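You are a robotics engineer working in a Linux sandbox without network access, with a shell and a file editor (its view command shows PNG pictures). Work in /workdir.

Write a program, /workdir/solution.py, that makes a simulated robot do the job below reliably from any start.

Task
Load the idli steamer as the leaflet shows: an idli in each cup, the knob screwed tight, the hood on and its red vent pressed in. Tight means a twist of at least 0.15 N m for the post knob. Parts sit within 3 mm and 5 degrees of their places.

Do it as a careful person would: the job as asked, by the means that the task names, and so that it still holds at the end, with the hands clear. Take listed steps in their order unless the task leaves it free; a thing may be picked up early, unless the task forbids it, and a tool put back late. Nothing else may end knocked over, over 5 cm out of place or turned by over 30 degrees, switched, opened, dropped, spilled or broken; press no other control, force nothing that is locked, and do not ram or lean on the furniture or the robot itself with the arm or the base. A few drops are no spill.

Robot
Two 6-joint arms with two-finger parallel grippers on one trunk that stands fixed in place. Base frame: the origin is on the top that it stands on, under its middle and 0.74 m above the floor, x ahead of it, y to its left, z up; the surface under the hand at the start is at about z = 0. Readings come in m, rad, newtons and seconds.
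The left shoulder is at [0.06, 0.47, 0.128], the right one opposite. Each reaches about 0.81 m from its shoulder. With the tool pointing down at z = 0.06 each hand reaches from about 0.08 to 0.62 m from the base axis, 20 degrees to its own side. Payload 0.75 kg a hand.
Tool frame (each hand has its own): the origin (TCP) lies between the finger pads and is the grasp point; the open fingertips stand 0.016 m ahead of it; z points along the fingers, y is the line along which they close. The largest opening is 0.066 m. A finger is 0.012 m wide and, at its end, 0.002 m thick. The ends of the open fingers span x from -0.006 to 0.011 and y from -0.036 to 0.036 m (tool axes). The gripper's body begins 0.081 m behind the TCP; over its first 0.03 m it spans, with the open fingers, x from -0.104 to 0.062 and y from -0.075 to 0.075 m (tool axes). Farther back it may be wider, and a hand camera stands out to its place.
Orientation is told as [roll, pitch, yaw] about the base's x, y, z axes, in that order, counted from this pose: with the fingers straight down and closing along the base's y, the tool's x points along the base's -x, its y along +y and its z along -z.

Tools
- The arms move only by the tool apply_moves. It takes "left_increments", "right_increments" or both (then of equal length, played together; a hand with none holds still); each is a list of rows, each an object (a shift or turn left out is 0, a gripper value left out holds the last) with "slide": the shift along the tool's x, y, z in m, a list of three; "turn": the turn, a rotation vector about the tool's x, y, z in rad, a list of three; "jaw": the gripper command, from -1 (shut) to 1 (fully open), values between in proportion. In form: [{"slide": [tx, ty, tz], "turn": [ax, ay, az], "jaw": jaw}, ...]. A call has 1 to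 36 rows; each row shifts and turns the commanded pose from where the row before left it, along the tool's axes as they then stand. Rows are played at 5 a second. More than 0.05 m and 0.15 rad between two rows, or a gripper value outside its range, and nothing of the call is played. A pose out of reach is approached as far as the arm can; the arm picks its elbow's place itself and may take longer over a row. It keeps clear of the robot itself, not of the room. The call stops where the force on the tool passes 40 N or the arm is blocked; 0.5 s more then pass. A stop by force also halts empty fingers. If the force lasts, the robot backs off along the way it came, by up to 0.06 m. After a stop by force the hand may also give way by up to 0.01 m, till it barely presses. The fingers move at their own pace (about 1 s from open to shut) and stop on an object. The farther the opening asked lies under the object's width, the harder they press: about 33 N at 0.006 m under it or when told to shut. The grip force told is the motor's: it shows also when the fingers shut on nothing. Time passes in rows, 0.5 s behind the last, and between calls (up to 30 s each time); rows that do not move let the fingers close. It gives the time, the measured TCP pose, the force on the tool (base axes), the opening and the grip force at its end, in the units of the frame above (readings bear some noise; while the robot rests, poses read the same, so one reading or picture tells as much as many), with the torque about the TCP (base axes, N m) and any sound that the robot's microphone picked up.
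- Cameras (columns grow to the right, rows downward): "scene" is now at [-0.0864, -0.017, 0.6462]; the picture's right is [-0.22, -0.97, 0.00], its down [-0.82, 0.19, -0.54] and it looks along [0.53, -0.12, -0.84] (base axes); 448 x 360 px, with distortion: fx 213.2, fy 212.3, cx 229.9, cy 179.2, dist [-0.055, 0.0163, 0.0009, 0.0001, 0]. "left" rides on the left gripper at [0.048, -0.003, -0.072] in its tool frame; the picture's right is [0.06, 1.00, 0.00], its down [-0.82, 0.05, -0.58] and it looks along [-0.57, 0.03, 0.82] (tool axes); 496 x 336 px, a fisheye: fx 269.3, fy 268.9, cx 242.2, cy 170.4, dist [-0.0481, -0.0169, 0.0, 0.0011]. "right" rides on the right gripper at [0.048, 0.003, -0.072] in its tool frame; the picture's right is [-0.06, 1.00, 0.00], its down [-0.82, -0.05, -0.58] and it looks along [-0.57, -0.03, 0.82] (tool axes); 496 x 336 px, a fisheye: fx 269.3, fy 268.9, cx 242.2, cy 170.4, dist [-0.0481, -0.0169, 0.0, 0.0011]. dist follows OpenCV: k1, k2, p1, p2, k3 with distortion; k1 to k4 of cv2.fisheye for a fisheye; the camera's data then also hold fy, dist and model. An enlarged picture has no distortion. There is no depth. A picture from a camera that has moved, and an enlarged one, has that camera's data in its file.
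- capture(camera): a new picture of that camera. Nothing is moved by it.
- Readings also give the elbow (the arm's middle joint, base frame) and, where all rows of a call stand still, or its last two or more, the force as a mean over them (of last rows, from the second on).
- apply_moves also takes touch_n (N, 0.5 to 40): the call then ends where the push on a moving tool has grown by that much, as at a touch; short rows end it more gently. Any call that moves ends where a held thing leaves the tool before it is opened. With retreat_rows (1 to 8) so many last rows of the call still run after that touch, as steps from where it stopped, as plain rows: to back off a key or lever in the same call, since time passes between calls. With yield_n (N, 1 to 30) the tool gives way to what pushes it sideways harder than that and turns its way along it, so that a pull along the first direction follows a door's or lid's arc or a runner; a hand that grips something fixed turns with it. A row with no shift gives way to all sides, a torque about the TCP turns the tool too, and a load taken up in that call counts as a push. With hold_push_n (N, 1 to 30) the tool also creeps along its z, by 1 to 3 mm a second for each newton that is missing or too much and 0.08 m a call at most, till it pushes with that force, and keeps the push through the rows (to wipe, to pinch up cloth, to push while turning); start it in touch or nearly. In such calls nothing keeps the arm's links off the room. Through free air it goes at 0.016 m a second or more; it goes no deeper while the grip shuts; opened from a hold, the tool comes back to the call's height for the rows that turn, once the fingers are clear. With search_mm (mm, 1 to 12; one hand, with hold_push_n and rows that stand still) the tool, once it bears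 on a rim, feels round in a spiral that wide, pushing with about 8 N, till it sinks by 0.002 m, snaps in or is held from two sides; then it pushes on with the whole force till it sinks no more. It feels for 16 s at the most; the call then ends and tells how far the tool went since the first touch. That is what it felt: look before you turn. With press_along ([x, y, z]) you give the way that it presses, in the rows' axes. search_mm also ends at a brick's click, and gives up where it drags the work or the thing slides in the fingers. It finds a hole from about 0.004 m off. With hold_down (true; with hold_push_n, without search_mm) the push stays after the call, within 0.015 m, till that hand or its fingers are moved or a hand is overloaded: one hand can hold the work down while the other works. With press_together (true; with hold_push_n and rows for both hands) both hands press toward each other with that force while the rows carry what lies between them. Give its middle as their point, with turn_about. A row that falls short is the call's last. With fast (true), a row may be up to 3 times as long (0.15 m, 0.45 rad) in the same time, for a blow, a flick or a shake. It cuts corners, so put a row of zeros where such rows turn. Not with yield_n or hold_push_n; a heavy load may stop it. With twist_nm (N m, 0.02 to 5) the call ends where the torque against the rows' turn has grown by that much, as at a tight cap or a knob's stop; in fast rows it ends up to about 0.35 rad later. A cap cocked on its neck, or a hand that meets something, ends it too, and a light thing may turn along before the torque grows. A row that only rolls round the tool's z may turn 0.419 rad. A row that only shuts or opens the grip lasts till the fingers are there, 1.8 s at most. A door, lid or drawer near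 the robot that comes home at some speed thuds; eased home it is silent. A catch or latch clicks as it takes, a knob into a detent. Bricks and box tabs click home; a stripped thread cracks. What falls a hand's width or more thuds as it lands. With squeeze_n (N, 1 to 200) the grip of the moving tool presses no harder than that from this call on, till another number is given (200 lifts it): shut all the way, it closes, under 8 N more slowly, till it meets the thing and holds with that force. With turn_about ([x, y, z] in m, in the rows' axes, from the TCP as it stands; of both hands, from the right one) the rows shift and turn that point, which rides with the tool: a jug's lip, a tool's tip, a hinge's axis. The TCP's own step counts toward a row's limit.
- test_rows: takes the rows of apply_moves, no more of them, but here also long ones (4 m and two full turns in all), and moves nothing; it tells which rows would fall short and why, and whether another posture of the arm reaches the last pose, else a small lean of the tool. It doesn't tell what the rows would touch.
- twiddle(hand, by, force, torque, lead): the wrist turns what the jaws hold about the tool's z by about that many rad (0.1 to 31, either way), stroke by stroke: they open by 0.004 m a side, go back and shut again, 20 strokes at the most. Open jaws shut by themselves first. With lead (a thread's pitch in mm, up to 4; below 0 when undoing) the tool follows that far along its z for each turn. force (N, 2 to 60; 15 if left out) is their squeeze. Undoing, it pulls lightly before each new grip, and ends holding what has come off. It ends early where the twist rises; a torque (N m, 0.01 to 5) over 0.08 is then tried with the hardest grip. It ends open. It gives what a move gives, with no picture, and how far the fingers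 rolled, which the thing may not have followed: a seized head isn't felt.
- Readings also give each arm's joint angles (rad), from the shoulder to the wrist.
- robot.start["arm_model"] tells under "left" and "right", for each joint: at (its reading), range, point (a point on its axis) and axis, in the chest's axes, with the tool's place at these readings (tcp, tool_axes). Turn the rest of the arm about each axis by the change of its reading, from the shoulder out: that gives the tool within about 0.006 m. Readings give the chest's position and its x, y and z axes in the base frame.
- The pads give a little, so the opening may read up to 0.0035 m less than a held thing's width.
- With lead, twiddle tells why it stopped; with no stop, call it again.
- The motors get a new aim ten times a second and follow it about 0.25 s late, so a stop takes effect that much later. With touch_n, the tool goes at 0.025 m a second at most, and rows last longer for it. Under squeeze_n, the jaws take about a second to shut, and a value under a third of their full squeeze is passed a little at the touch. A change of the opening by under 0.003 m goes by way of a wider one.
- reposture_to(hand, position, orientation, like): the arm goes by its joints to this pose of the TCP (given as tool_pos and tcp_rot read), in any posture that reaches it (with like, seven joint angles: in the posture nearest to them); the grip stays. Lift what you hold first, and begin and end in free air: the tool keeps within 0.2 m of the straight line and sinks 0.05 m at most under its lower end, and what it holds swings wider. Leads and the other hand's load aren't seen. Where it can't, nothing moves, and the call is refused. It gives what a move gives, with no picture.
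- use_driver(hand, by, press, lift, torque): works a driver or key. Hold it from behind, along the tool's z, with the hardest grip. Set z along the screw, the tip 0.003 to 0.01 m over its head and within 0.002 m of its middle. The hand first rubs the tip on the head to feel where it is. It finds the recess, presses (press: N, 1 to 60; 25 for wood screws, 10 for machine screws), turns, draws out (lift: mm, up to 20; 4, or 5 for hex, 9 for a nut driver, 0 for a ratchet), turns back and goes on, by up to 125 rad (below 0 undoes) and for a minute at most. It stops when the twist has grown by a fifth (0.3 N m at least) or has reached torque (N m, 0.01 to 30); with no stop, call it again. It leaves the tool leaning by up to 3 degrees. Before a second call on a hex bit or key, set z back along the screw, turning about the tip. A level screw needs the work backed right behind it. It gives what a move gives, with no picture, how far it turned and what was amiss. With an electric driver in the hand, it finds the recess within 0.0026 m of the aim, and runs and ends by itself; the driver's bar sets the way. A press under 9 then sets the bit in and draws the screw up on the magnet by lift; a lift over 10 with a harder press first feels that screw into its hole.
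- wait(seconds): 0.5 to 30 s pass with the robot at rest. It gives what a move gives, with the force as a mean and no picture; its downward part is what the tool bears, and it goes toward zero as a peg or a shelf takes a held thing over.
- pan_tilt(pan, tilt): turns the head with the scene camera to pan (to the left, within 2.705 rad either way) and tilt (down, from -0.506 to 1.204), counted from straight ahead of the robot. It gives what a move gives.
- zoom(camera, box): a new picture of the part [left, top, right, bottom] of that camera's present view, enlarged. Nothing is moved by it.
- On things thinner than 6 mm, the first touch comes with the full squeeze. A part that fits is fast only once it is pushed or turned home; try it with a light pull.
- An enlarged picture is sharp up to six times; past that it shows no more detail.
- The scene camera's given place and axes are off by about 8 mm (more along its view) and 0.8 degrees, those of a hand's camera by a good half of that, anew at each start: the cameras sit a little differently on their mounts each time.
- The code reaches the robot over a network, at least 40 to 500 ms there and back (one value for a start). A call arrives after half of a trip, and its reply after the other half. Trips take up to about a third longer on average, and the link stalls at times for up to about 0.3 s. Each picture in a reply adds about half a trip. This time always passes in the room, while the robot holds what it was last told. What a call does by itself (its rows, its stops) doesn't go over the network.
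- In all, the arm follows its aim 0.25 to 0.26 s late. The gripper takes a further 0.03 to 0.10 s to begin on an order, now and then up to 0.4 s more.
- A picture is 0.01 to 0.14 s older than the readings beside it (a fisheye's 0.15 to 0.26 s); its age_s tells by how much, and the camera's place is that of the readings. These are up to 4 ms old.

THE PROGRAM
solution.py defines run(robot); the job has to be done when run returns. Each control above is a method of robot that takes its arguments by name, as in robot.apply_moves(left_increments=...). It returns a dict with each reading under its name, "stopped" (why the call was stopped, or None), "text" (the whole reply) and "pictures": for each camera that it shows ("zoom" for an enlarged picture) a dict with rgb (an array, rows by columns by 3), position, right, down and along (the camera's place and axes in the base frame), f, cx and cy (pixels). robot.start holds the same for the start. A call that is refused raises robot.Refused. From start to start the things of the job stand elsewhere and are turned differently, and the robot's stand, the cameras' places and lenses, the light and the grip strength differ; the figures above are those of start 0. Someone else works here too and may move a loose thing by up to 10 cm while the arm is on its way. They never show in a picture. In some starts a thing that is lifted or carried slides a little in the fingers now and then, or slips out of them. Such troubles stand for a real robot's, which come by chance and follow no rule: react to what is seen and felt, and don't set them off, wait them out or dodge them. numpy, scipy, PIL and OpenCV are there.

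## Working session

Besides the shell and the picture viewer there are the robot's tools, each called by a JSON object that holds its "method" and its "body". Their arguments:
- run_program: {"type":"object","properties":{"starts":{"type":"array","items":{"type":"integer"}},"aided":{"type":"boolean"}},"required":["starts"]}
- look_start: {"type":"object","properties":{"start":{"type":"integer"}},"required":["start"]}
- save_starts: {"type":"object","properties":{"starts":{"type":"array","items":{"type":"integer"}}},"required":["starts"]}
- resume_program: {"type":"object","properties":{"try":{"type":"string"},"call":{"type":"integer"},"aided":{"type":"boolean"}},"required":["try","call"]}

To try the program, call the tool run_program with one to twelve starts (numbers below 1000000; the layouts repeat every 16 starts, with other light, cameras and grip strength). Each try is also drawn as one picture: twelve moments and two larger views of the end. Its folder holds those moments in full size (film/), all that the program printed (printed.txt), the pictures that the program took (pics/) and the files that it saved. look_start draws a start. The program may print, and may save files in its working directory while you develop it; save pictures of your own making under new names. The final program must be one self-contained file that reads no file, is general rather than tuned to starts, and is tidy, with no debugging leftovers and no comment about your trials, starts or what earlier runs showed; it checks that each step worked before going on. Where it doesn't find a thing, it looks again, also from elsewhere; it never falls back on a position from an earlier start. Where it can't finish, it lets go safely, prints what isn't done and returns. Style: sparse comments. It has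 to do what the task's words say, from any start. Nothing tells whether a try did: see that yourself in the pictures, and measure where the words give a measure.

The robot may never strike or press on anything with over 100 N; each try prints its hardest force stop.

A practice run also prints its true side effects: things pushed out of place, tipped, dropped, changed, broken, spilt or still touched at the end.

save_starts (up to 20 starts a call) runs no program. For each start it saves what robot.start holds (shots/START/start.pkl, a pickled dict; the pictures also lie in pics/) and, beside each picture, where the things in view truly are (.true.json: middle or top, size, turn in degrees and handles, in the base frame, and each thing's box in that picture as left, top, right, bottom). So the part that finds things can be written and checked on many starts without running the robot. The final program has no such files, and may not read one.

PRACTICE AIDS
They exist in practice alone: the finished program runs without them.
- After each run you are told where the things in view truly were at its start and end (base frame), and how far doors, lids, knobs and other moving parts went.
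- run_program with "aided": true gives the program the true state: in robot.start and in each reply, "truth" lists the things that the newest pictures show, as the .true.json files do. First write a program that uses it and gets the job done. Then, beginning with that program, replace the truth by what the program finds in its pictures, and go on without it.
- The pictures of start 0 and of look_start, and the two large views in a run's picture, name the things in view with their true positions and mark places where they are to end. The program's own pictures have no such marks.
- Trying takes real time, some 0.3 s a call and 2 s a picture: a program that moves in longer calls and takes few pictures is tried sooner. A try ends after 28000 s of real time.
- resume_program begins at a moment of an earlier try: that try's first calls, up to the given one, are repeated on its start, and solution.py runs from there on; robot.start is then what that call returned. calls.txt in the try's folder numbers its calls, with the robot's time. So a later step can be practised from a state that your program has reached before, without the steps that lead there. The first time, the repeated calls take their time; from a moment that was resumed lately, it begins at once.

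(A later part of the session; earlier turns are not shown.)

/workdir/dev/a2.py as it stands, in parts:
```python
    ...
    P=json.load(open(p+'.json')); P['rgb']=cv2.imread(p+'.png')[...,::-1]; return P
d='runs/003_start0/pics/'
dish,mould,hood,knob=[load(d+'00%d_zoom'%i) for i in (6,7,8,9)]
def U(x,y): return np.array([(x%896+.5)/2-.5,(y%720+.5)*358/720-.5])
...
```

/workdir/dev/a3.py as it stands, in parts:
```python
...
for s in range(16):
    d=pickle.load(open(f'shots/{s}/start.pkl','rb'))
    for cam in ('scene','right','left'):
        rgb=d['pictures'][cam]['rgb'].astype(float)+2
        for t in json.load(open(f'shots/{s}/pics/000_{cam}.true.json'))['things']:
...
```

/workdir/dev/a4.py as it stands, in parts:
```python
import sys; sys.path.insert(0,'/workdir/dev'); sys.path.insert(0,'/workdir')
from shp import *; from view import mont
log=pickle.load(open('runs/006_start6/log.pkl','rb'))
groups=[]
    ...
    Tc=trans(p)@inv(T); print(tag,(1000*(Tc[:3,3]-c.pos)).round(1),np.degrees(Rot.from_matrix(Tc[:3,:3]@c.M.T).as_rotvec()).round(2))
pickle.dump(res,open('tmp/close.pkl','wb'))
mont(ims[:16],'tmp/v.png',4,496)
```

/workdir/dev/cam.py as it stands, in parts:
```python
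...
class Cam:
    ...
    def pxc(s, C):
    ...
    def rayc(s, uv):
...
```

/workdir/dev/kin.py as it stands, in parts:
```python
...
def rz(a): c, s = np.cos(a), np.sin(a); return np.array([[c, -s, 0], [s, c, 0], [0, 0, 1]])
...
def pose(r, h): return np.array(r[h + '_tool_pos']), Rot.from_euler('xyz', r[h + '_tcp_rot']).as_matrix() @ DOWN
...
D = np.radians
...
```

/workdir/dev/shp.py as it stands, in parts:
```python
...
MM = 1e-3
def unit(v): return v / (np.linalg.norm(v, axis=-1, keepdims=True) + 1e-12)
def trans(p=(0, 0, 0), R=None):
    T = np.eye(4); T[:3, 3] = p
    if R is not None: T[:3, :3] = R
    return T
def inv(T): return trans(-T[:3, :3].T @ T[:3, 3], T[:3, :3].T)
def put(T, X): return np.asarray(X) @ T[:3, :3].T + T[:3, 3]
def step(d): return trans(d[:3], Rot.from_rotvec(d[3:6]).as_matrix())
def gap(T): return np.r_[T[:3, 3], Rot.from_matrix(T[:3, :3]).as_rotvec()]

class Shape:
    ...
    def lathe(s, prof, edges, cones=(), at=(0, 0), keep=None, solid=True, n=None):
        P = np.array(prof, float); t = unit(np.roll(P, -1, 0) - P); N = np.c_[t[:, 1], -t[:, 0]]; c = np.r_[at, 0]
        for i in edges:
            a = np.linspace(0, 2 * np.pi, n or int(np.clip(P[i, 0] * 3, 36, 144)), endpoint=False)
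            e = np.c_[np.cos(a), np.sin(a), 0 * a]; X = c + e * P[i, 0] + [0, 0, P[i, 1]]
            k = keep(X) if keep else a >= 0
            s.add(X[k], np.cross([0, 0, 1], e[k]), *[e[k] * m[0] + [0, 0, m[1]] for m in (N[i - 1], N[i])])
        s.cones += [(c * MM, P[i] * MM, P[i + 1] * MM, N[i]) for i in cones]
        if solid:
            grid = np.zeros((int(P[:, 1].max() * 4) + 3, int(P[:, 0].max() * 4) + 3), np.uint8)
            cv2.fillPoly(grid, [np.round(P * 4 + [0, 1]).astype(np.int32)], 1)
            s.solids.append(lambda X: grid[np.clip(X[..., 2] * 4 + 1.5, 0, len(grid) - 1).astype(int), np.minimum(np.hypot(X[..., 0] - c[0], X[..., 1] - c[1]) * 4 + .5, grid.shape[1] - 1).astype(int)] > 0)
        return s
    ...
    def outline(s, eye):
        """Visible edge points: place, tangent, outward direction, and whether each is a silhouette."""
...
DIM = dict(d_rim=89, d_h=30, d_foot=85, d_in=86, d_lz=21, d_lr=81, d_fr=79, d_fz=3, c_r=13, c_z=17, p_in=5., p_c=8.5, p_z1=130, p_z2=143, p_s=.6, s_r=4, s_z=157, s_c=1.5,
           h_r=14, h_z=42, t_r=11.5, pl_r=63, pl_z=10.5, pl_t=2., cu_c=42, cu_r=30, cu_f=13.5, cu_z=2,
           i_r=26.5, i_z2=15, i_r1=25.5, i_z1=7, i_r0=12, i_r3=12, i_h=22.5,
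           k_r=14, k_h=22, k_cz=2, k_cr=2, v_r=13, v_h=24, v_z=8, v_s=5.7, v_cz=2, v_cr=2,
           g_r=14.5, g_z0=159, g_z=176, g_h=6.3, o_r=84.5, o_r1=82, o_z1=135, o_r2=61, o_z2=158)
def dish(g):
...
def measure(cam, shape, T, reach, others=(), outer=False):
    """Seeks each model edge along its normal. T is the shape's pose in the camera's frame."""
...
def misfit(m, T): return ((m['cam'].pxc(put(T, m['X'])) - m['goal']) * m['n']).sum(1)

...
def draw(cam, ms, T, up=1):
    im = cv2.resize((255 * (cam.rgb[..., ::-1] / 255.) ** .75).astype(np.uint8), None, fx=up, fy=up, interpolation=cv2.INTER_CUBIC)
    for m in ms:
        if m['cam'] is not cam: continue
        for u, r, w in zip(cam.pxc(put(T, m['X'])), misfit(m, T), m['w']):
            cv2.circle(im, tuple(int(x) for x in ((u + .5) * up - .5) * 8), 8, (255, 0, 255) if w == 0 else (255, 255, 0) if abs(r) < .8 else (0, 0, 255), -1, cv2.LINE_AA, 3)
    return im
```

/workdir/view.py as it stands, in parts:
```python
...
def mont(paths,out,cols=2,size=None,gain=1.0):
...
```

View /workdir/tmp/v.png

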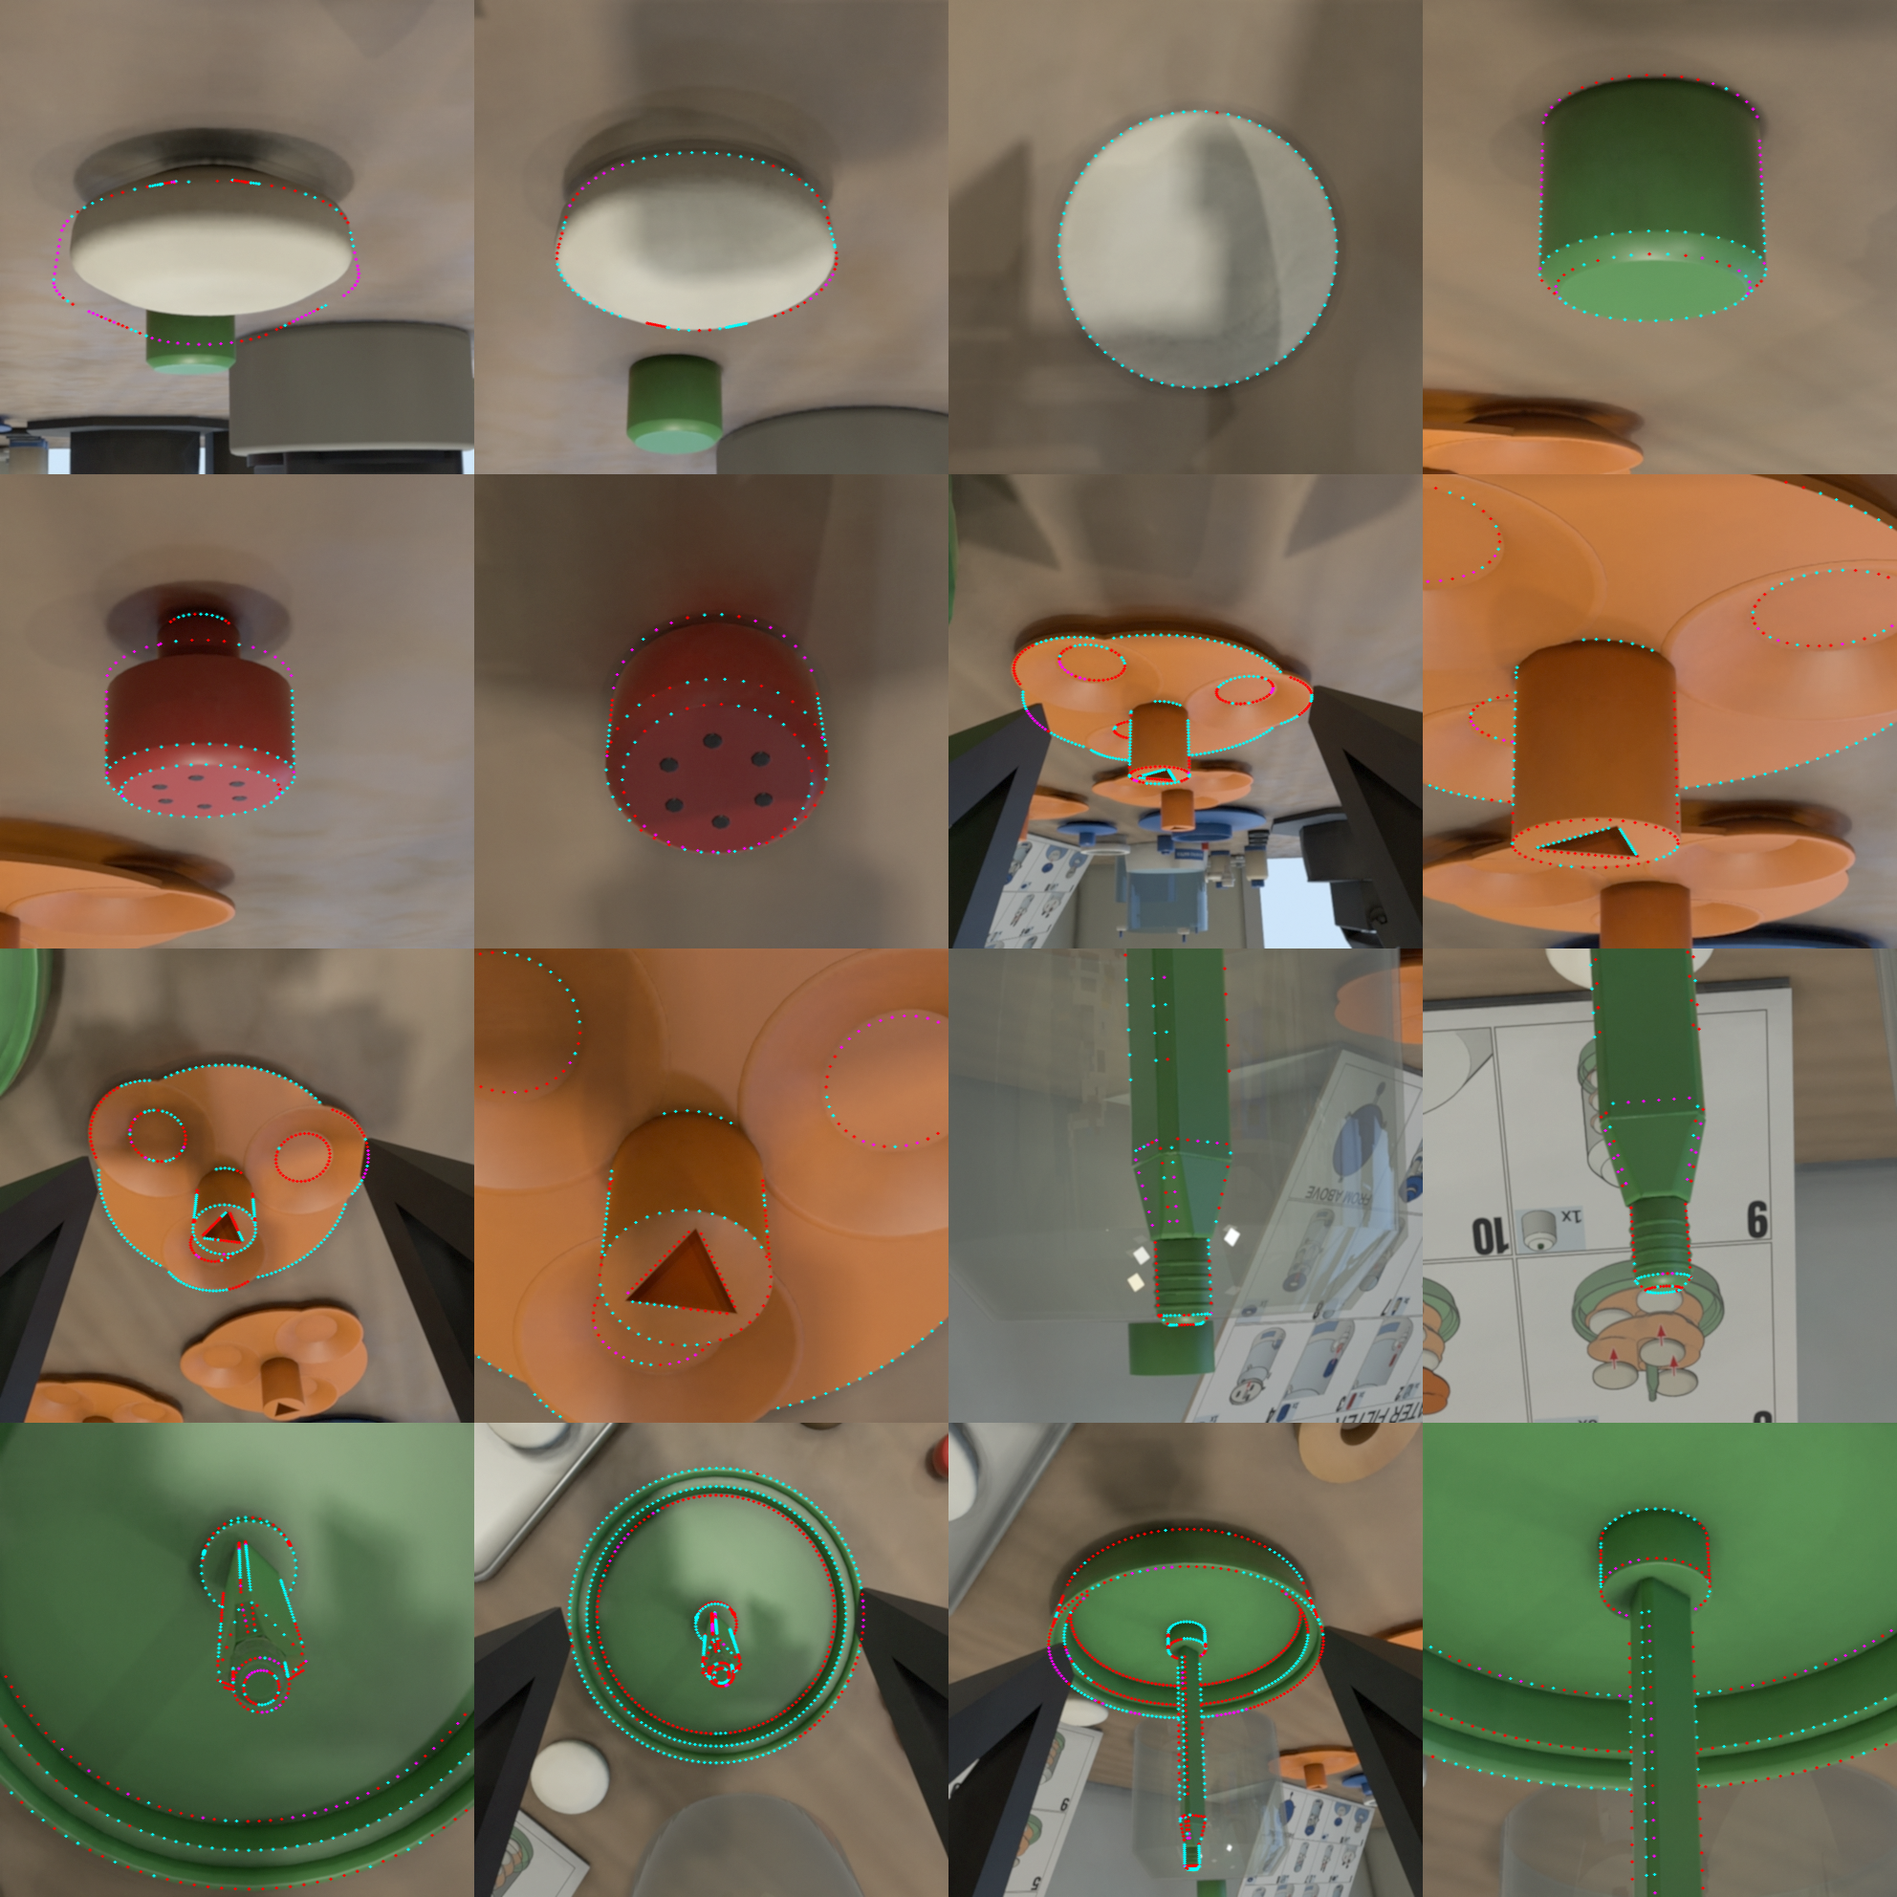

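```bash
cd /workdir && cat > dev/a5.py <<'E'
import sys; sys.path.insert(0,'/workdir/dev'); sys.path.insert(0,'/workdir')
from shp import *; from view import mont
from scipy.spatial import cKDTree
import json
res=pickle.load(open('tmp/close.pkl','rb'))
def load(p):
    P=json.load(open(p+'.json')); P['rgb']=cv2.imread(p+'.png')[...,::-1].copy(); return P
d='runs/003_start0/pics/'
x=np.array([-0.008,0.002,0.002,0.0009,-0.014,0.0009])
def scene(i,p,yaw,anchor,u):
    c=Cam(load(d+'00%d_zoom'%i)); T=inv(trans(c.pos,c.M))@trans(p,rz(yaw))
    a=unit(put(T,anchor)); b=c.rayc(np.array([(u[0]%896+.5)/2-.5,(u[1]%720+.5)*358/720-.5]))
    return [c,c],step(np.r_[0,0,0,np.cross(a,b)])@T
res.append(('dish',*scene(6,[.4,-.222,0],D(-5),[0,0,.156],(476,97))))
res.append(('mould',*scene(7,[.286,-.04,0],0,[0,0,.042],(1342,276))))
res.append(('hood',*scene(8,[.51,-.05,0],0,[0,0,.176],(427,842))))
res.append(('vent',*scene(6,[.534,-.34,0],0,[0,0,.024],(641,65))))
res.append(('knob',*scene(9,[.249,-.161,0],0,[0,0,.022],(1135,980))))
res.append(('idli',*scene(9,[.119,-.229,0],0,[0,0,.011],(1511,1358))))
g=dict(DIM); g.update(v_z=10,p_z1=131,p_z2=144,c_z=16,k_cz=2.5,t_r=11)
jobs=[(dish,('post','dish'),'d_h d_foot d_in d_lz d_lr d_fr d_fz c_r c_z p_in p_c p_z1 p_s s_r s_z s_c'),(mould,('mould',),'h_r h_z t_r pl_r pl_z cu_c cu_r cu_f cu_z'),(idli,('idli',),'i_z2 i_r1 i_z1 i_r0 i_r3 i_h'),(knob,('knob',),'k_h k_cz k_cr'),(vent,('vent',),'v_h v_z v_s v_cz v_cr'),(hoodknob,('hood',),'g_z0 g_h')]
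ims=[]
for mk,tags,names in jobs:
    names=names.split(); V=[[r[1][1:],r[2]] for r in res if r[0] in tags]
    if mk is idli:
        c=V[0][0][0]; T=V[0][1]; V[0][1]=trans(c.rayc([220,252])*np.linalg.norm(put(T,[0,0,.011]))*1.09-T[:3,2]*.011,T[:3,:3])
    for reach in (12,10,8,6,5,4,4,3,3,3,2.5,2.5):
        sh=mk(g); shs=[mk({**g,n:g[n]+.02}) for n in names]
        n=len(names)+6*len(V); H=np.diag([.3]*len(names)+[1e3,1e3,1e3,2e3,2e3,2e3]*len(V)); b=np.zeros(n); allms=[]
        for k,(cams,T) in enumerate(V):
            eye=inv(T)[:3,3]; O=[s2.outline(eye)[0] for s2 in shs]; tr=[cKDTree(o) for o in O]
            for c in cams:
                m=measure(c,sh,T,reach if c.f>900 else min(reach,6)); allms.append((c,m,k)); r=misfit(m,T); J=np.zeros((len(r),n))
                for i,(o,t) in enumerate(zip(O,tr)):
                    dd,ii=t.query(m['X']); J[:,i]=np.where(dd<5e-4,(misfit({**m,'X':o[ii]},T)-r)/.02,0)
                for i,e in enumerate(np.eye(6)): J[:,len(names)+6*k+i]=(misfit(m,T@step(e*1e-5))-r)/1e-5
                w=m['w']/(1+(r/(reach/2))**2)**2; H+=J.T@(J*w[:,None]); b+=J.T@(w*r)
        if mk is mould:
            J=np.zeros(n); J[names.index('cu_c')]=2*np.sin(np.pi/3); J[names.index('cu_r')]=2; H+=1e4*np.outer(J,J); b+=1e4*J*(g['cu_c']*np.sqrt(3)+2*g['cu_r']-138)
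        dx=-np.linalg.solve(H,b)
        for i,nm in enumerate(names): g[nm]+=dx[i]
        for k in range(len(V)): V[k][1]=V[k][1]@step(dx[len(names)+6*k:][:6])
    sd=np.sqrt(np.diag(np.linalg.inv(H)))
    print(' '.join('%s=%.2f(%.2f)'%(nm,g[nm],s) for nm,s in zip(names,sd)))
    for c,m,k in allms: ims.append(draw(c,[measure(c,mk(g),V[k][1],3)],V[k][1]))
pickle.dump(g,open('tmp/dim.pkl','wb'))
mont(ims[:20],'tmp/v.png',5,390)
E
python3 dev/a5.py
```

```text
Traceback (most recent call last):
  File "/workdir/dev/a5.py", line 33, in <module>
    m=measure(c,sh,T,reach if c.f>900 else min(reach,6)); allms.append((c,m,k)); r=misfit(m,T); J=np.zeros((len(r),n))
                                                                                   ~~~~~~^^^^^
  File "/workdir/dev/shp.py", line 142, in misfit
    def misfit(m, T): return ((m['cam'].pxc(put(T, m['X'])) - m['goal']) * m['n']).sum(1)
                               ~^^^^^^^
TypeError: 'NoneType' object is not subscriptable
```

View /workdir/tmp/v.png

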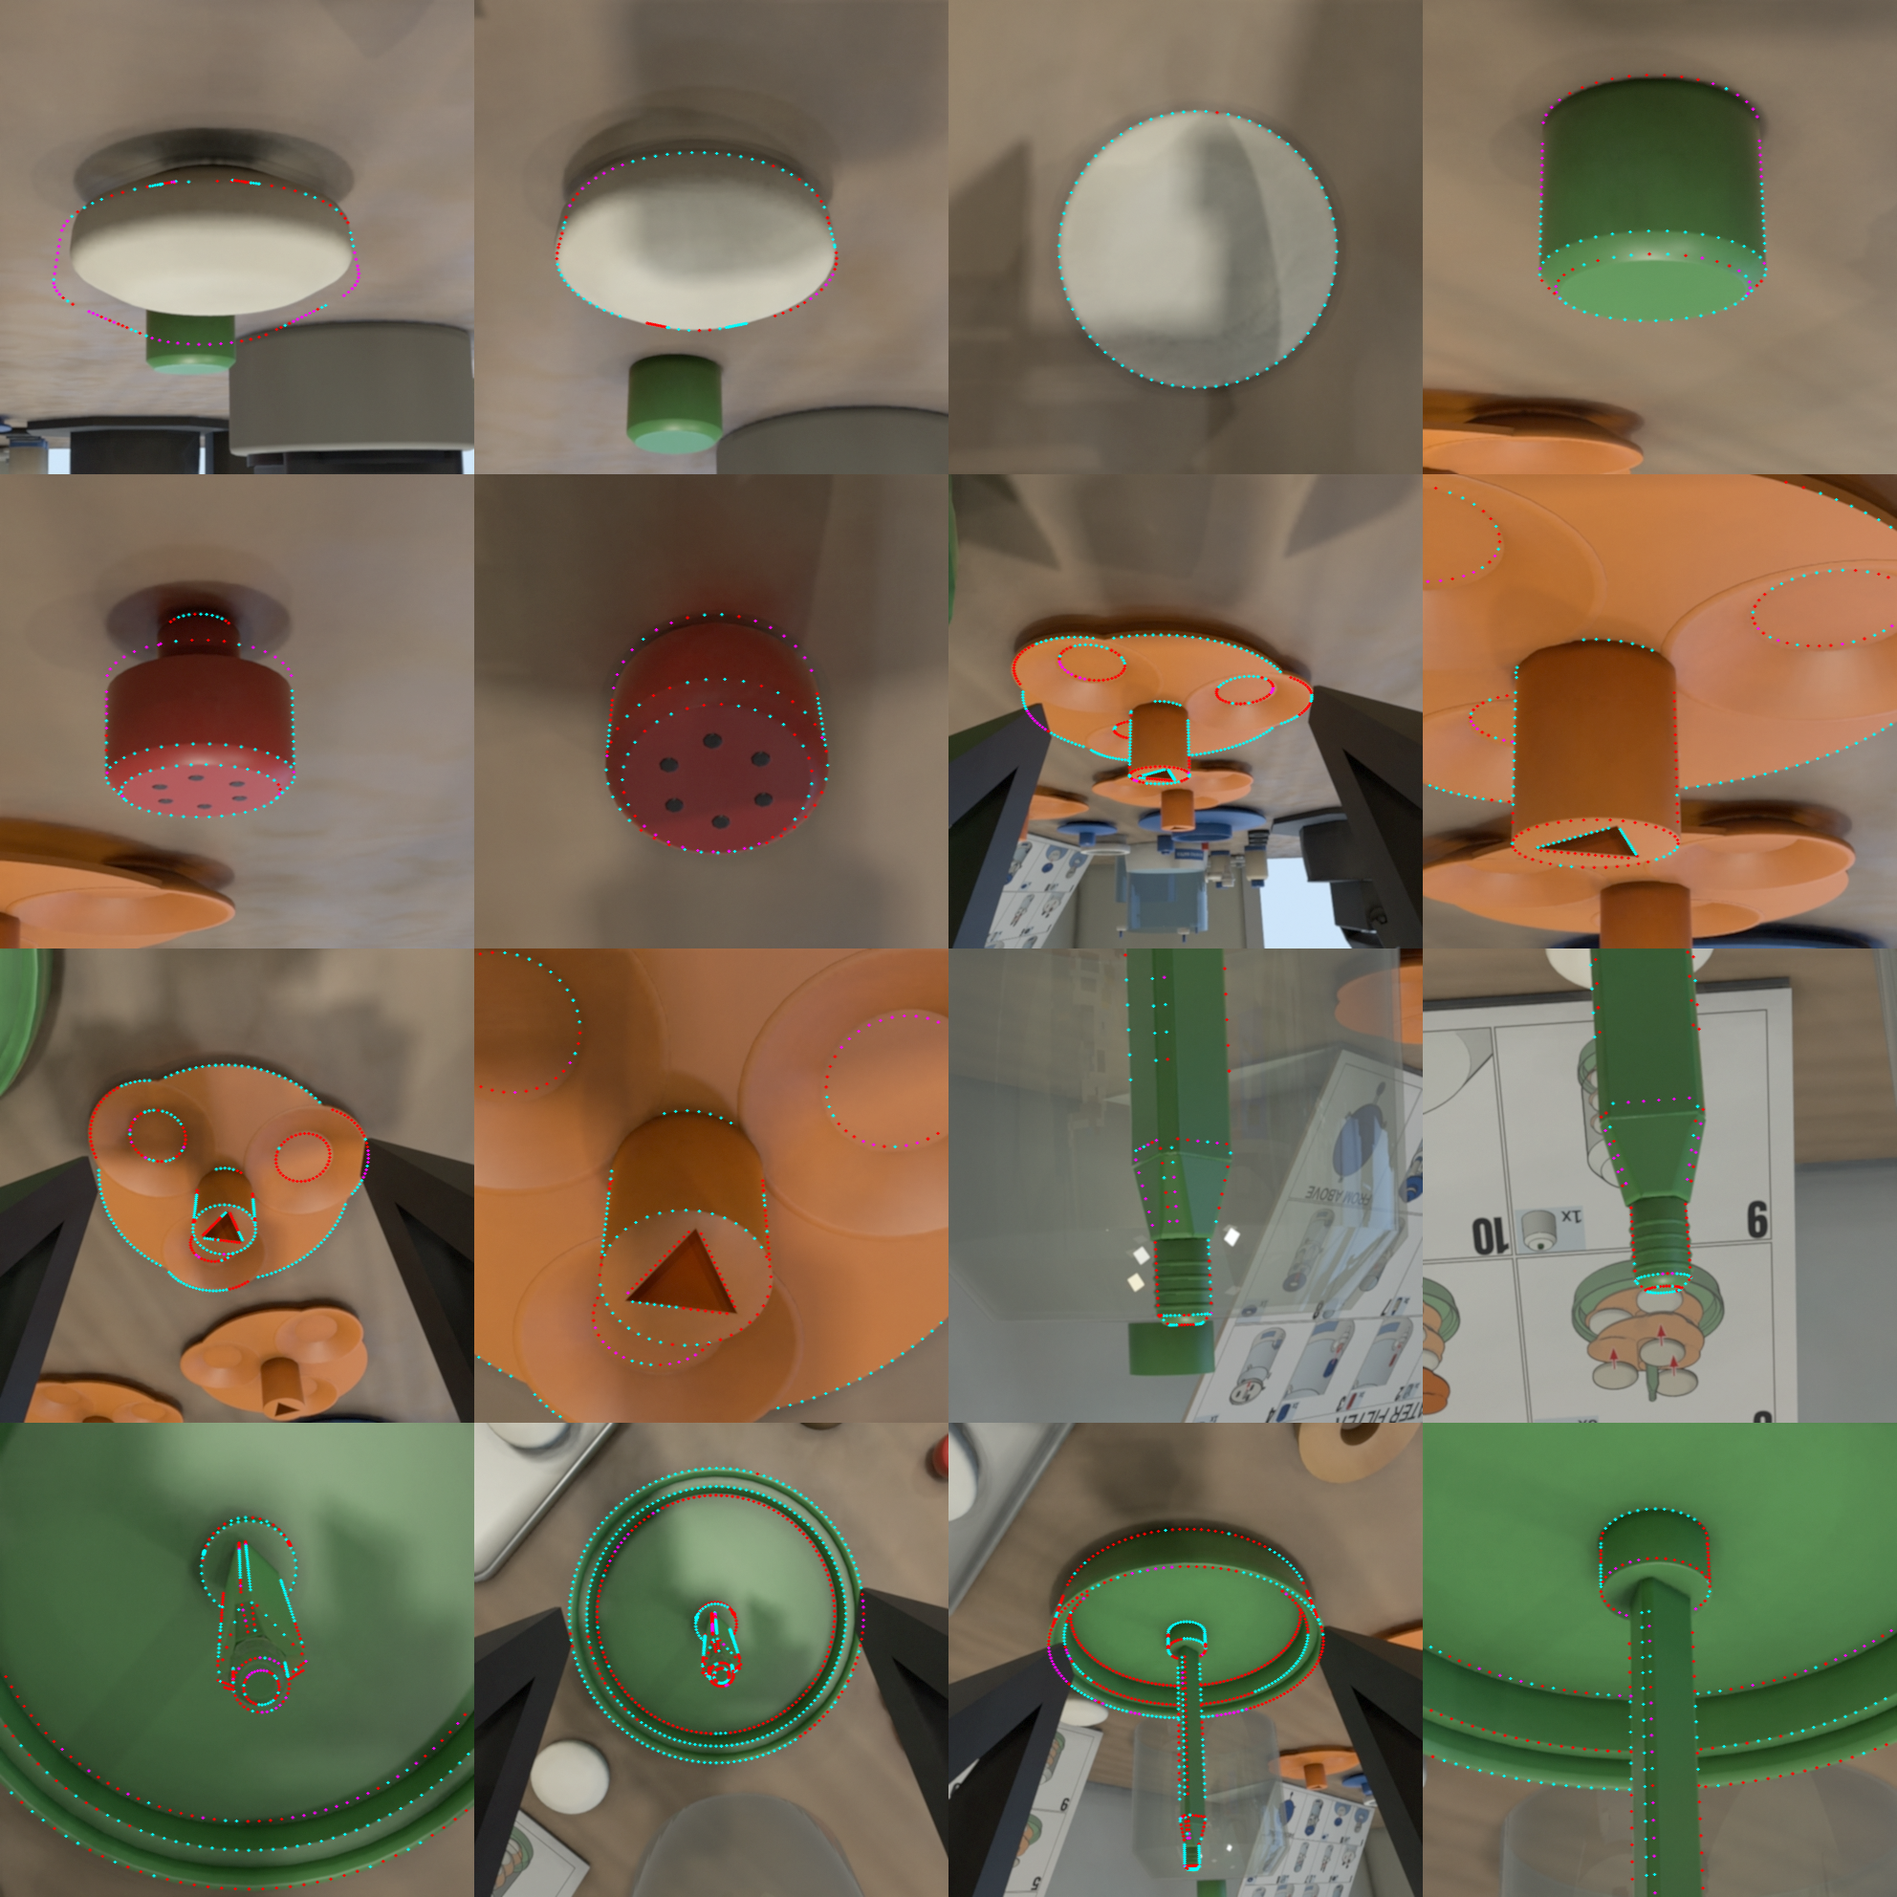

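```bash
cd /workdir && sed -i 's/H=np.diag(\[.3\]\*len(names)+\[1e3,1e3,1e3,2e3,2e3,2e3\]\*len(V))/H=np.diag([3e3 if q=="p_s" else 2. for q in names]+[3e4,3e4,3e4,5e3,5e3,5e3]*len(V))/; s/for reach in (12,10,8,6,5,4,4,3,3,3,2.5,2.5):/for reach in (12,12,10,10,8,8,6,6,5,5,4,4,4,3,3,3,3,3,2.5,2.5,2.5,2.5):/' dev/a5.py && sed -i 's/allms.append((c,m,k)); r=misfit(m,T)/assert m,(tags,k,reach,g); allms.append((c,m,k)); r=misfit(m,T)/' dev/a5.py && python3 dev/a5.py 2>&1 | tail -8 | cut -c1-700
```

```text
Traceback (most recent call last):
  File "/workdir/dev/a5.py", line 33, in <module>
    m=measure(c,sh,T,reach if c.f>900 else min(reach,6)); assert m,(tags,k,reach,g); allms.append((c,m,k)); r=misfit(m,T); J=np.zeros((len(r),n))
                                                                 ^
AssertionError: (('post', 'dish'), 0, 12, {'d_rim': 89, 'd_h': np.float64(29.234774571802564), 'd_foot': np.float64(83.8476682200191), 'd_in': np.float64(86.0), 'd_lz': np.float64(19.793184644763635), 'd_lr': np.float64(81.44398604566875), 'd_fr': np.float64(80.0148984587647), 'd_fz': np.float64(2.8280329459183893), 'c_r': np.float64(13.003606829083804), 'c_z': np.float64(17.12122784898414), 'p_in': np.float64(4.963076294667527), 'p_c': np.float64(8.097459889060888), 'p_z1': np.float64(132.0894332018356), 'p_z2': 144, 'p_s': np.float64(0.6127240615229826), 's_r': np.float64(3.9717830521421864), 's_z': np.float64(156.36205701460239), 's_c': np.float64(1.2049116091001661), 'h_r': 14, 'h_z': 42
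```

```bash
cd /workdir && sed -i 's/^        dx=-np.linalg.solve(H,b)/        dx=-np.linalg.solve(H,b)\n        if len(sys.argv)>1: print(dx[len(names):].reshape(-1,6).round(4))/' dev/a5.py && python3 dev/a5.py 1 2>&1 | head -12 | cut -c1-200; python3 - <<'E'
import sys; sys.path.insert(0,'/workdir/dev')
from shp import *
res=pickle.load(open('tmp/close.pkl','rb'))
for r in res:
    if r[0]=='post': print(r[2].round(3), r[1][1].pxc(put(r[2],[0,0,.157])), len(dish(DIM).outline(inv(r[2])[:3,3])[0]))
E
```

```text
[[-0.0011 -0.0003  0.0004  0.0181 -0.0099 -0.0245]
 [-0.0016 -0.0002  0.0013 -0.0013 -0.0184 -0.0091]
 [ 0.0002  0.0001 -0.0005  0.0011 -0.0003  0.0314]
 [-0.0004 -0.0004  0.0007  0.0062 -0.0065  0.0271]
 [ 0.0089 -0.0034 -0.0086 -0.0038 -0.     -0.0248]]
Traceback (most recent call last):
  File "/workdir/dev/a5.py", line 33, in <module>
    m=measure(c,sh,T,reach if c.f>900 else min(reach,6)); assert m,(tags,k,reach,g); allms.append((c,m,k)); r=misfit(m,T); J=np.zeros((len(r),n))
                                                                 ^
AssertionError: (('post', 'dish'), 0, 12, {'d_rim': 89, 'd_h': np.float64(29.234774571802564), 'd_foot': np.float64(83.8476682200191), 'd_in': np.float64(86.0), 'd_lz': np.float64(19.793184644763635),
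[[-0.721  0.691  0.042 -0.001]
 [ 0.042 -0.017  0.999 -0.147]
 [ 0.691  0.723 -0.016  0.154]
 [ 0.     0.     0.     1.   ]] [247.25996275 392.37274676] 703
[[ 0.056  0.997  0.056 -0.002]
 [ 0.21  -0.066  0.975 -0.15 ]
 [ 0.976 -0.043 -0.213  0.179]
 [ 0.     0.     0.     1.   ]] [251.65040265 356.22131787] 713
[[-0.735  0.678 -0.001  0.004]
 [ 0.659  0.716  0.232 -0.036]
 [ 0.158  0.17  -0.973  0.296]
 [ 0.     0.     0.     1.   ]] [272.97299054 276.60626516] 737
```

```bash
cd /workdir && sed -i 's/int(P\[:, 1\].max() \* 4) + 3, int(P\[:, 0\].max() \* 4) + 3/int(P[:, 1].max() * 4) + 4, int(P[:, 0].max() * 4) + 4/' dev/shp.py && python3 dev/a5.py 2>&1 | tail -8 | cut -c1-700
```

```text
d_h=29.58(0.23) d_foot=82.74(0.17) d_in=86.00(0.71) d_lz=20.35(0.24) d_lr=80.61(0.05) d_fr=79.49(0.05) d_fz=3.65(0.24) c_r=12.98(0.03) c_z=18.60(0.23) p_in=5.11(0.02) p_c=7.72(0.03) p_z1=132.40(0.25) p_s=0.63(0.01) s_r=4.21(0.02) s_z=156.17(0.23) s_c=1.17(0.03)
h_r=14.58(0.02) h_z=42.06(0.41) t_r=11.17(0.05) pl_r=64.87(0.05) pl_z=9.95(0.41) cu_c=43.53(0.05) cu_r=31.31(0.04) cu_f=15.03(0.02) cu_z=2.10(0.41)
i_z2=14.23(0.40) i_r1=26.65(0.10) i_z1=7.36(0.45) i_r0=11.89(0.71) i_r3=22.65(0.38) i_h=16.67(0.41)
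k_h=22.12(0.08) k_cz=2.54(0.05) k_cr=2.54(0.05)
v_h=23.45(0.08) v_z=9.50(0.08) v_s=5.73(0.07) v_cz=2.02(0.05) v_cr=2.05(0.03)
g_z0=158.94(0.07) g_h=6.35(0.14)
```

View /workdir/tmp/v.png

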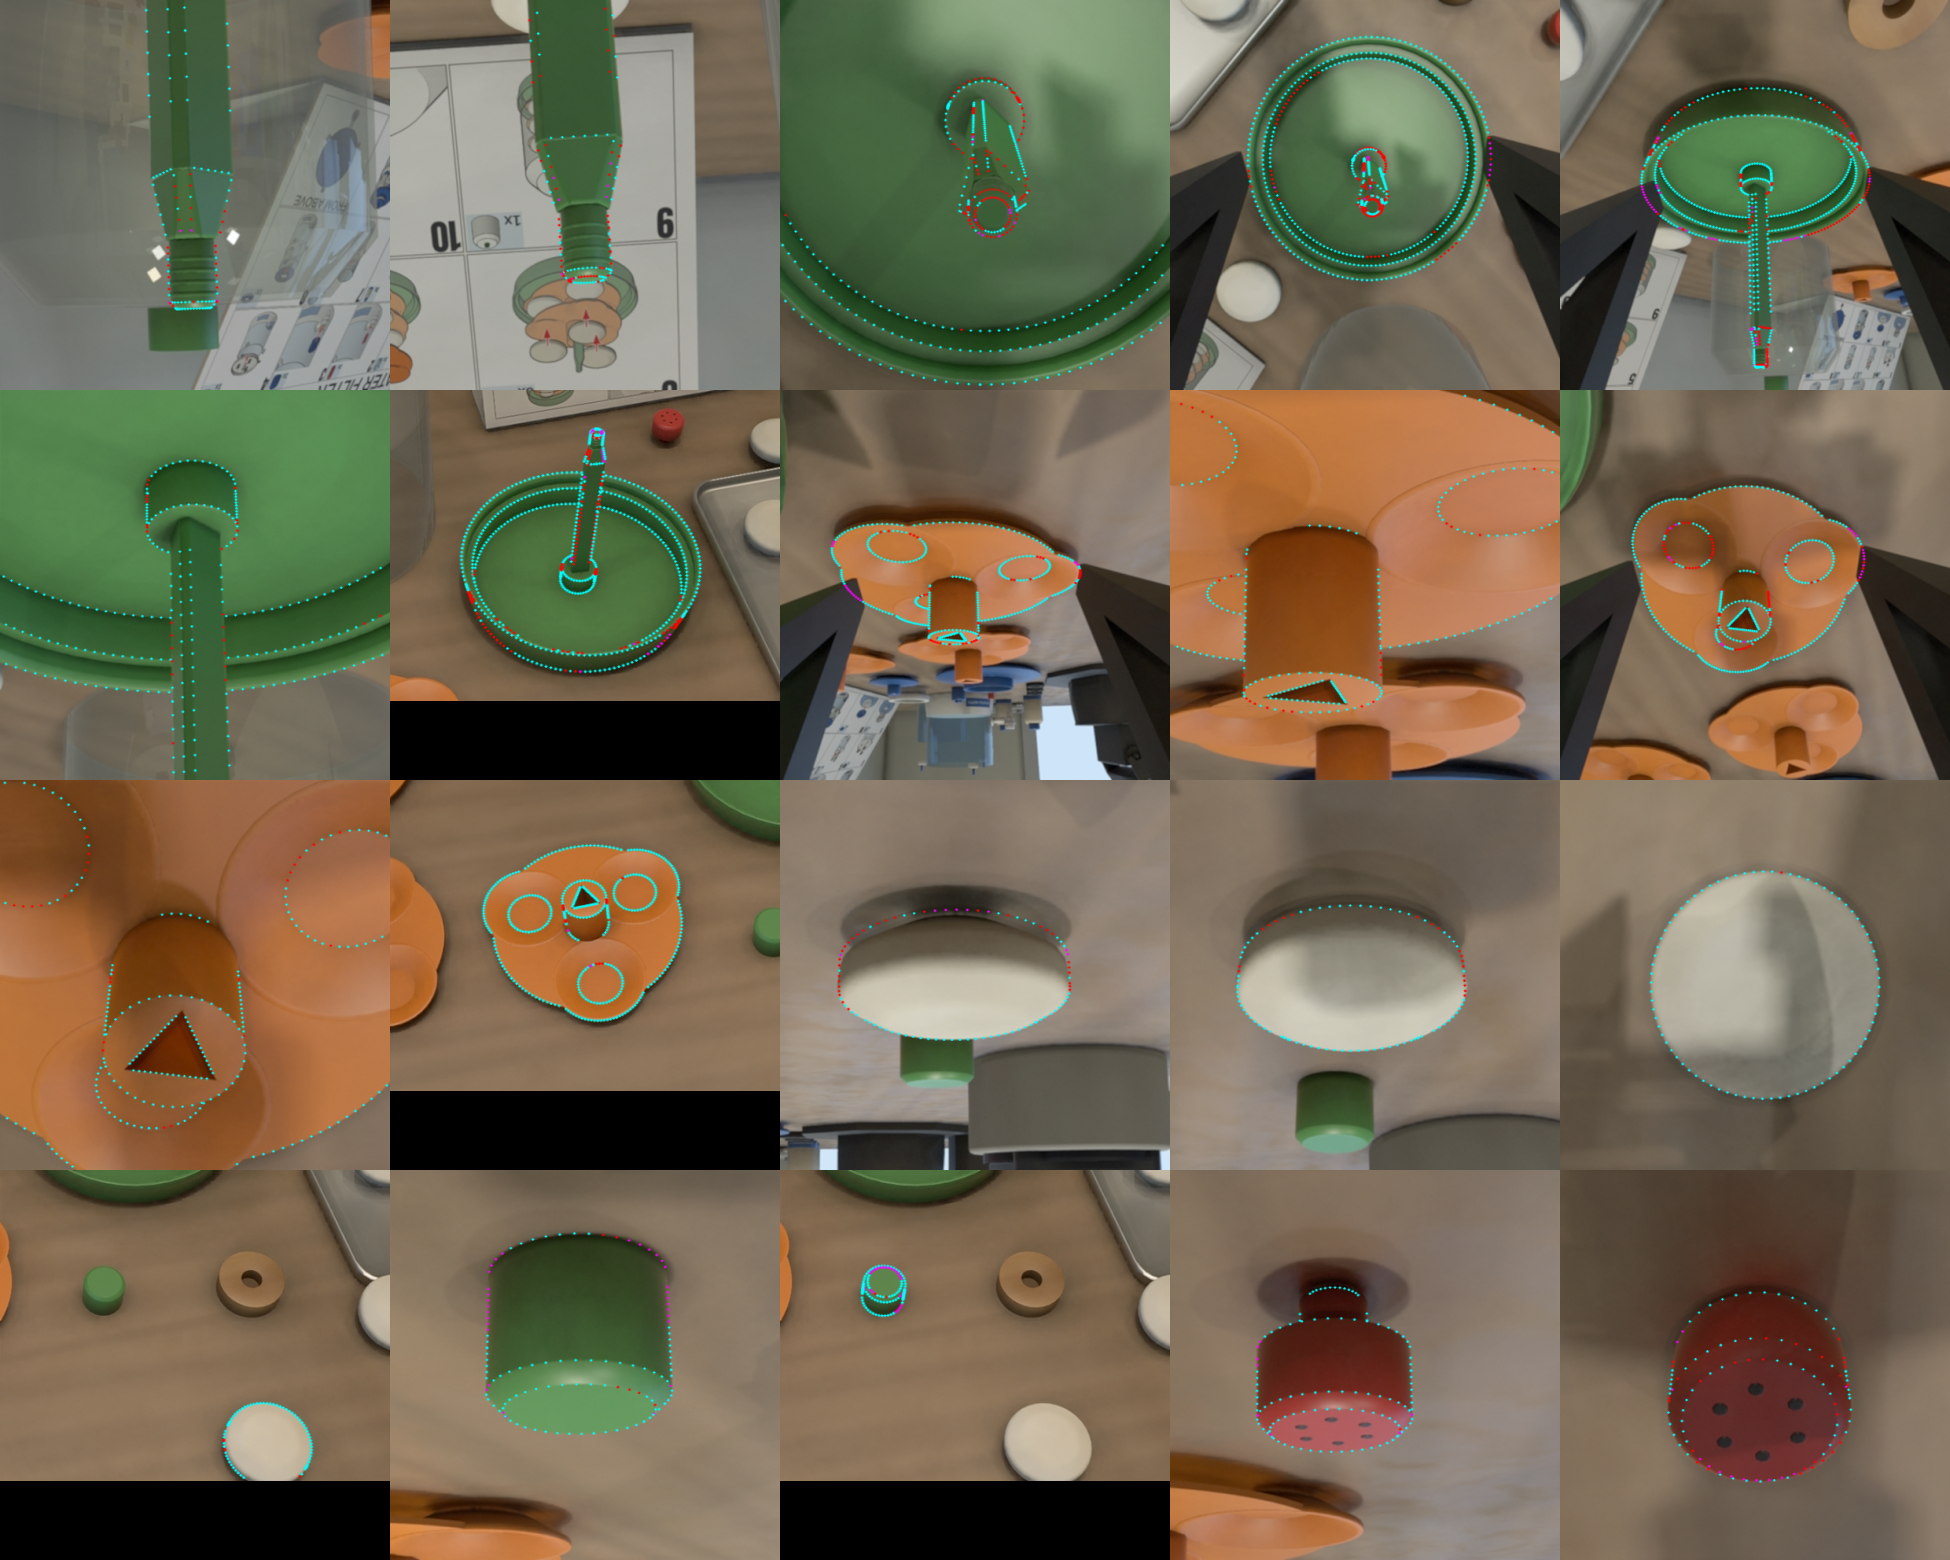

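```bash
cd /workdir && cat > dev/a6.py <<'E'
import sys; sys.path.insert(0,'/workdir/dev'); sys.path.insert(0,'/workdir')
from shp import *; from view import mont
from scipy.optimize import least_squares
log=pickle.load(open('runs/006_start6/log.pkl','rb'))
F=[e for e in log if e[0]=='pic' and e[2]=='fing']
C=[Cam(e[3]) for e in F]; p,R=pose(F[0][4]['right'],'right')
M=inv(trans(p,R))@trans(C[0].pos,C[0].M); print(M.round(4))
def U(x,y): return (np.array([x%480.,y%480.])+.5)*496/480-.5
def V(x,y): return (np.array([x%900.,y%609.])+.5)*496/900-.5
obs=[(1,-1,65.9,[(1301,257),(1283,257),(1329,360),(1291,479),(960,376)]),(2,1,65.9,[(1607,256),(1625,255),(1591,365),(1637,479),(1919,333)]),
     (4,-1,32.8,[(285,708),(265,709),(306,831),(281,959),(0,828)]),(5,1,32.8,[(697,732),(717,731),(692,857),(724,959),(959,813)])]
full=[(0,-1,65.9,(221,600),(50,360)),(0,1,65.9,(697,600),(845,320)),(3,-1,32.8,(1208,600),(1015,360)),(3,1,32.8,(1511,600),(1672,325)),(6,-1,0,(408,1210),(220,968)),(6,1,0,(490,1210),(640,942))]
def res(x):
    T=inv(M@step(x[:6])); A=x[6:9]; B=x[9:12]; t=x[12]; d1=np.r_[x[13:15],-1]; d2=np.r_[x[15:17],-1]; r=[]
    def P(X,s,w): return put(T,(X+[0,w/2,0])*[1,s,1]*MM)
    def ln(c,X,d,s,w,u): n=unit(np.cross(P(X,s,w),P(X+d*10,s,w))); return [n@c.rayc(u)*c.f]
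    for i,s,w,u in obs:
        c=C[i]; r+=[c.pxc(P(A,s,w))-U(*u[0]),c.pxc(P(A+[0,t,0],s,w))-U(*u[1]),c.pxc(P(B,s,w))-U(*u[2]),ln(c,B,d1,s,w,U(*u[3])),ln(c,A+[0,t,0],d2,s,w,U(*u[4]))]
    for i,s,w,a,b in full: r+=[ln(C[i],B,d1,s,w,V(*a)),ln(C[i],A+[0,t,0],d2,s,w,V(*b))]
    return np.concatenate(r+[x[:3]/.003*.1,x[3:6]/.005*.3,[(A[2]-16),(A[0]+B[0])/2]])
r=least_squares(res,np.r_[np.zeros(6),6,0,16,-6,0,16,2,-.2,.05,.3,.3]); print((r.x[:3]*1000).round(2),np.degrees(r.x[3:6]).round(2),r.x[6:].round(3)); print(r.fun.round(1))
for s in range(3):
    d=pickle.load(open(f'shots/{s}/start.pkl','rb'))
    for h in ('left','right'):
        c=Cam(d['pictures'][h]); print(h,gap(inv(trans(*pose(d,h)))@trans(c.pos,c.M)).round(4),c.f,c.c)
E
python3 dev/a6.py
```

```text
[[-5.980e-02 -8.169e-01 -5.737e-01  4.710e-02]
 [ 9.982e-01 -4.910e-02 -3.430e-02  2.800e-03]
 [-2.000e-04 -5.747e-01  8.183e-01 -7.130e-02]
 [ 0.000e+00  0.000e+00  0.000e+00  1.000e+00]]
[-0.03  1.43 -1.4 ] [ 0.01 -0.11  0.38] [ 5.023  0.079 16.002 -5.023  0.107 16.135  1.434 -0.345  0.104  0.216
  0.401]
[-0.6 -1.2  0.2 -0.1  1.5 -0.3  0.   1.9 -0.5 -0.  -0.4 -0.1  0.1  0.3
  2.2  2.5 -0.4 -1.4 -0.8 -1.2  0.8 -1.3 -1.8  1.  -0.3  1.2  0.5  0.9
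  0.7  1.7 -1.7 -2.6 -1.  -2.2  0.2  2.9  0.6 -0.1 -4.5 -0.5  1.4  0.2
  3.8  2.1 -0.   0.  -0.   0.  -0.1  0.4  0.   0. ]
left [ 0.0477 -0.0036 -0.0716 -0.4894 -0.4632  1.4603] 269.3 [242.2 170.4]
right [ 0.0473  0.0034 -0.0711 -0.4689 -0.4992  1.5758] 269.3 [242.2 170.4]
left [ 0.0474 -0.0033 -0.0716 -0.4897 -0.4616  1.4593] 269.3 [242.2 170.4]
right [ 0.0473  0.0032 -0.0714 -0.4669 -0.4984  1.5735] 269.3 [242.2 170.4]
left [ 0.0473 -0.0029 -0.0717 -0.4889 -0.4634  1.4575] 269.3 [242.2 170.4]
right [ 0.048   0.0027 -0.0711 -0.4689 -0.5     1.5729] 269.3 [242.2 170.4]
```

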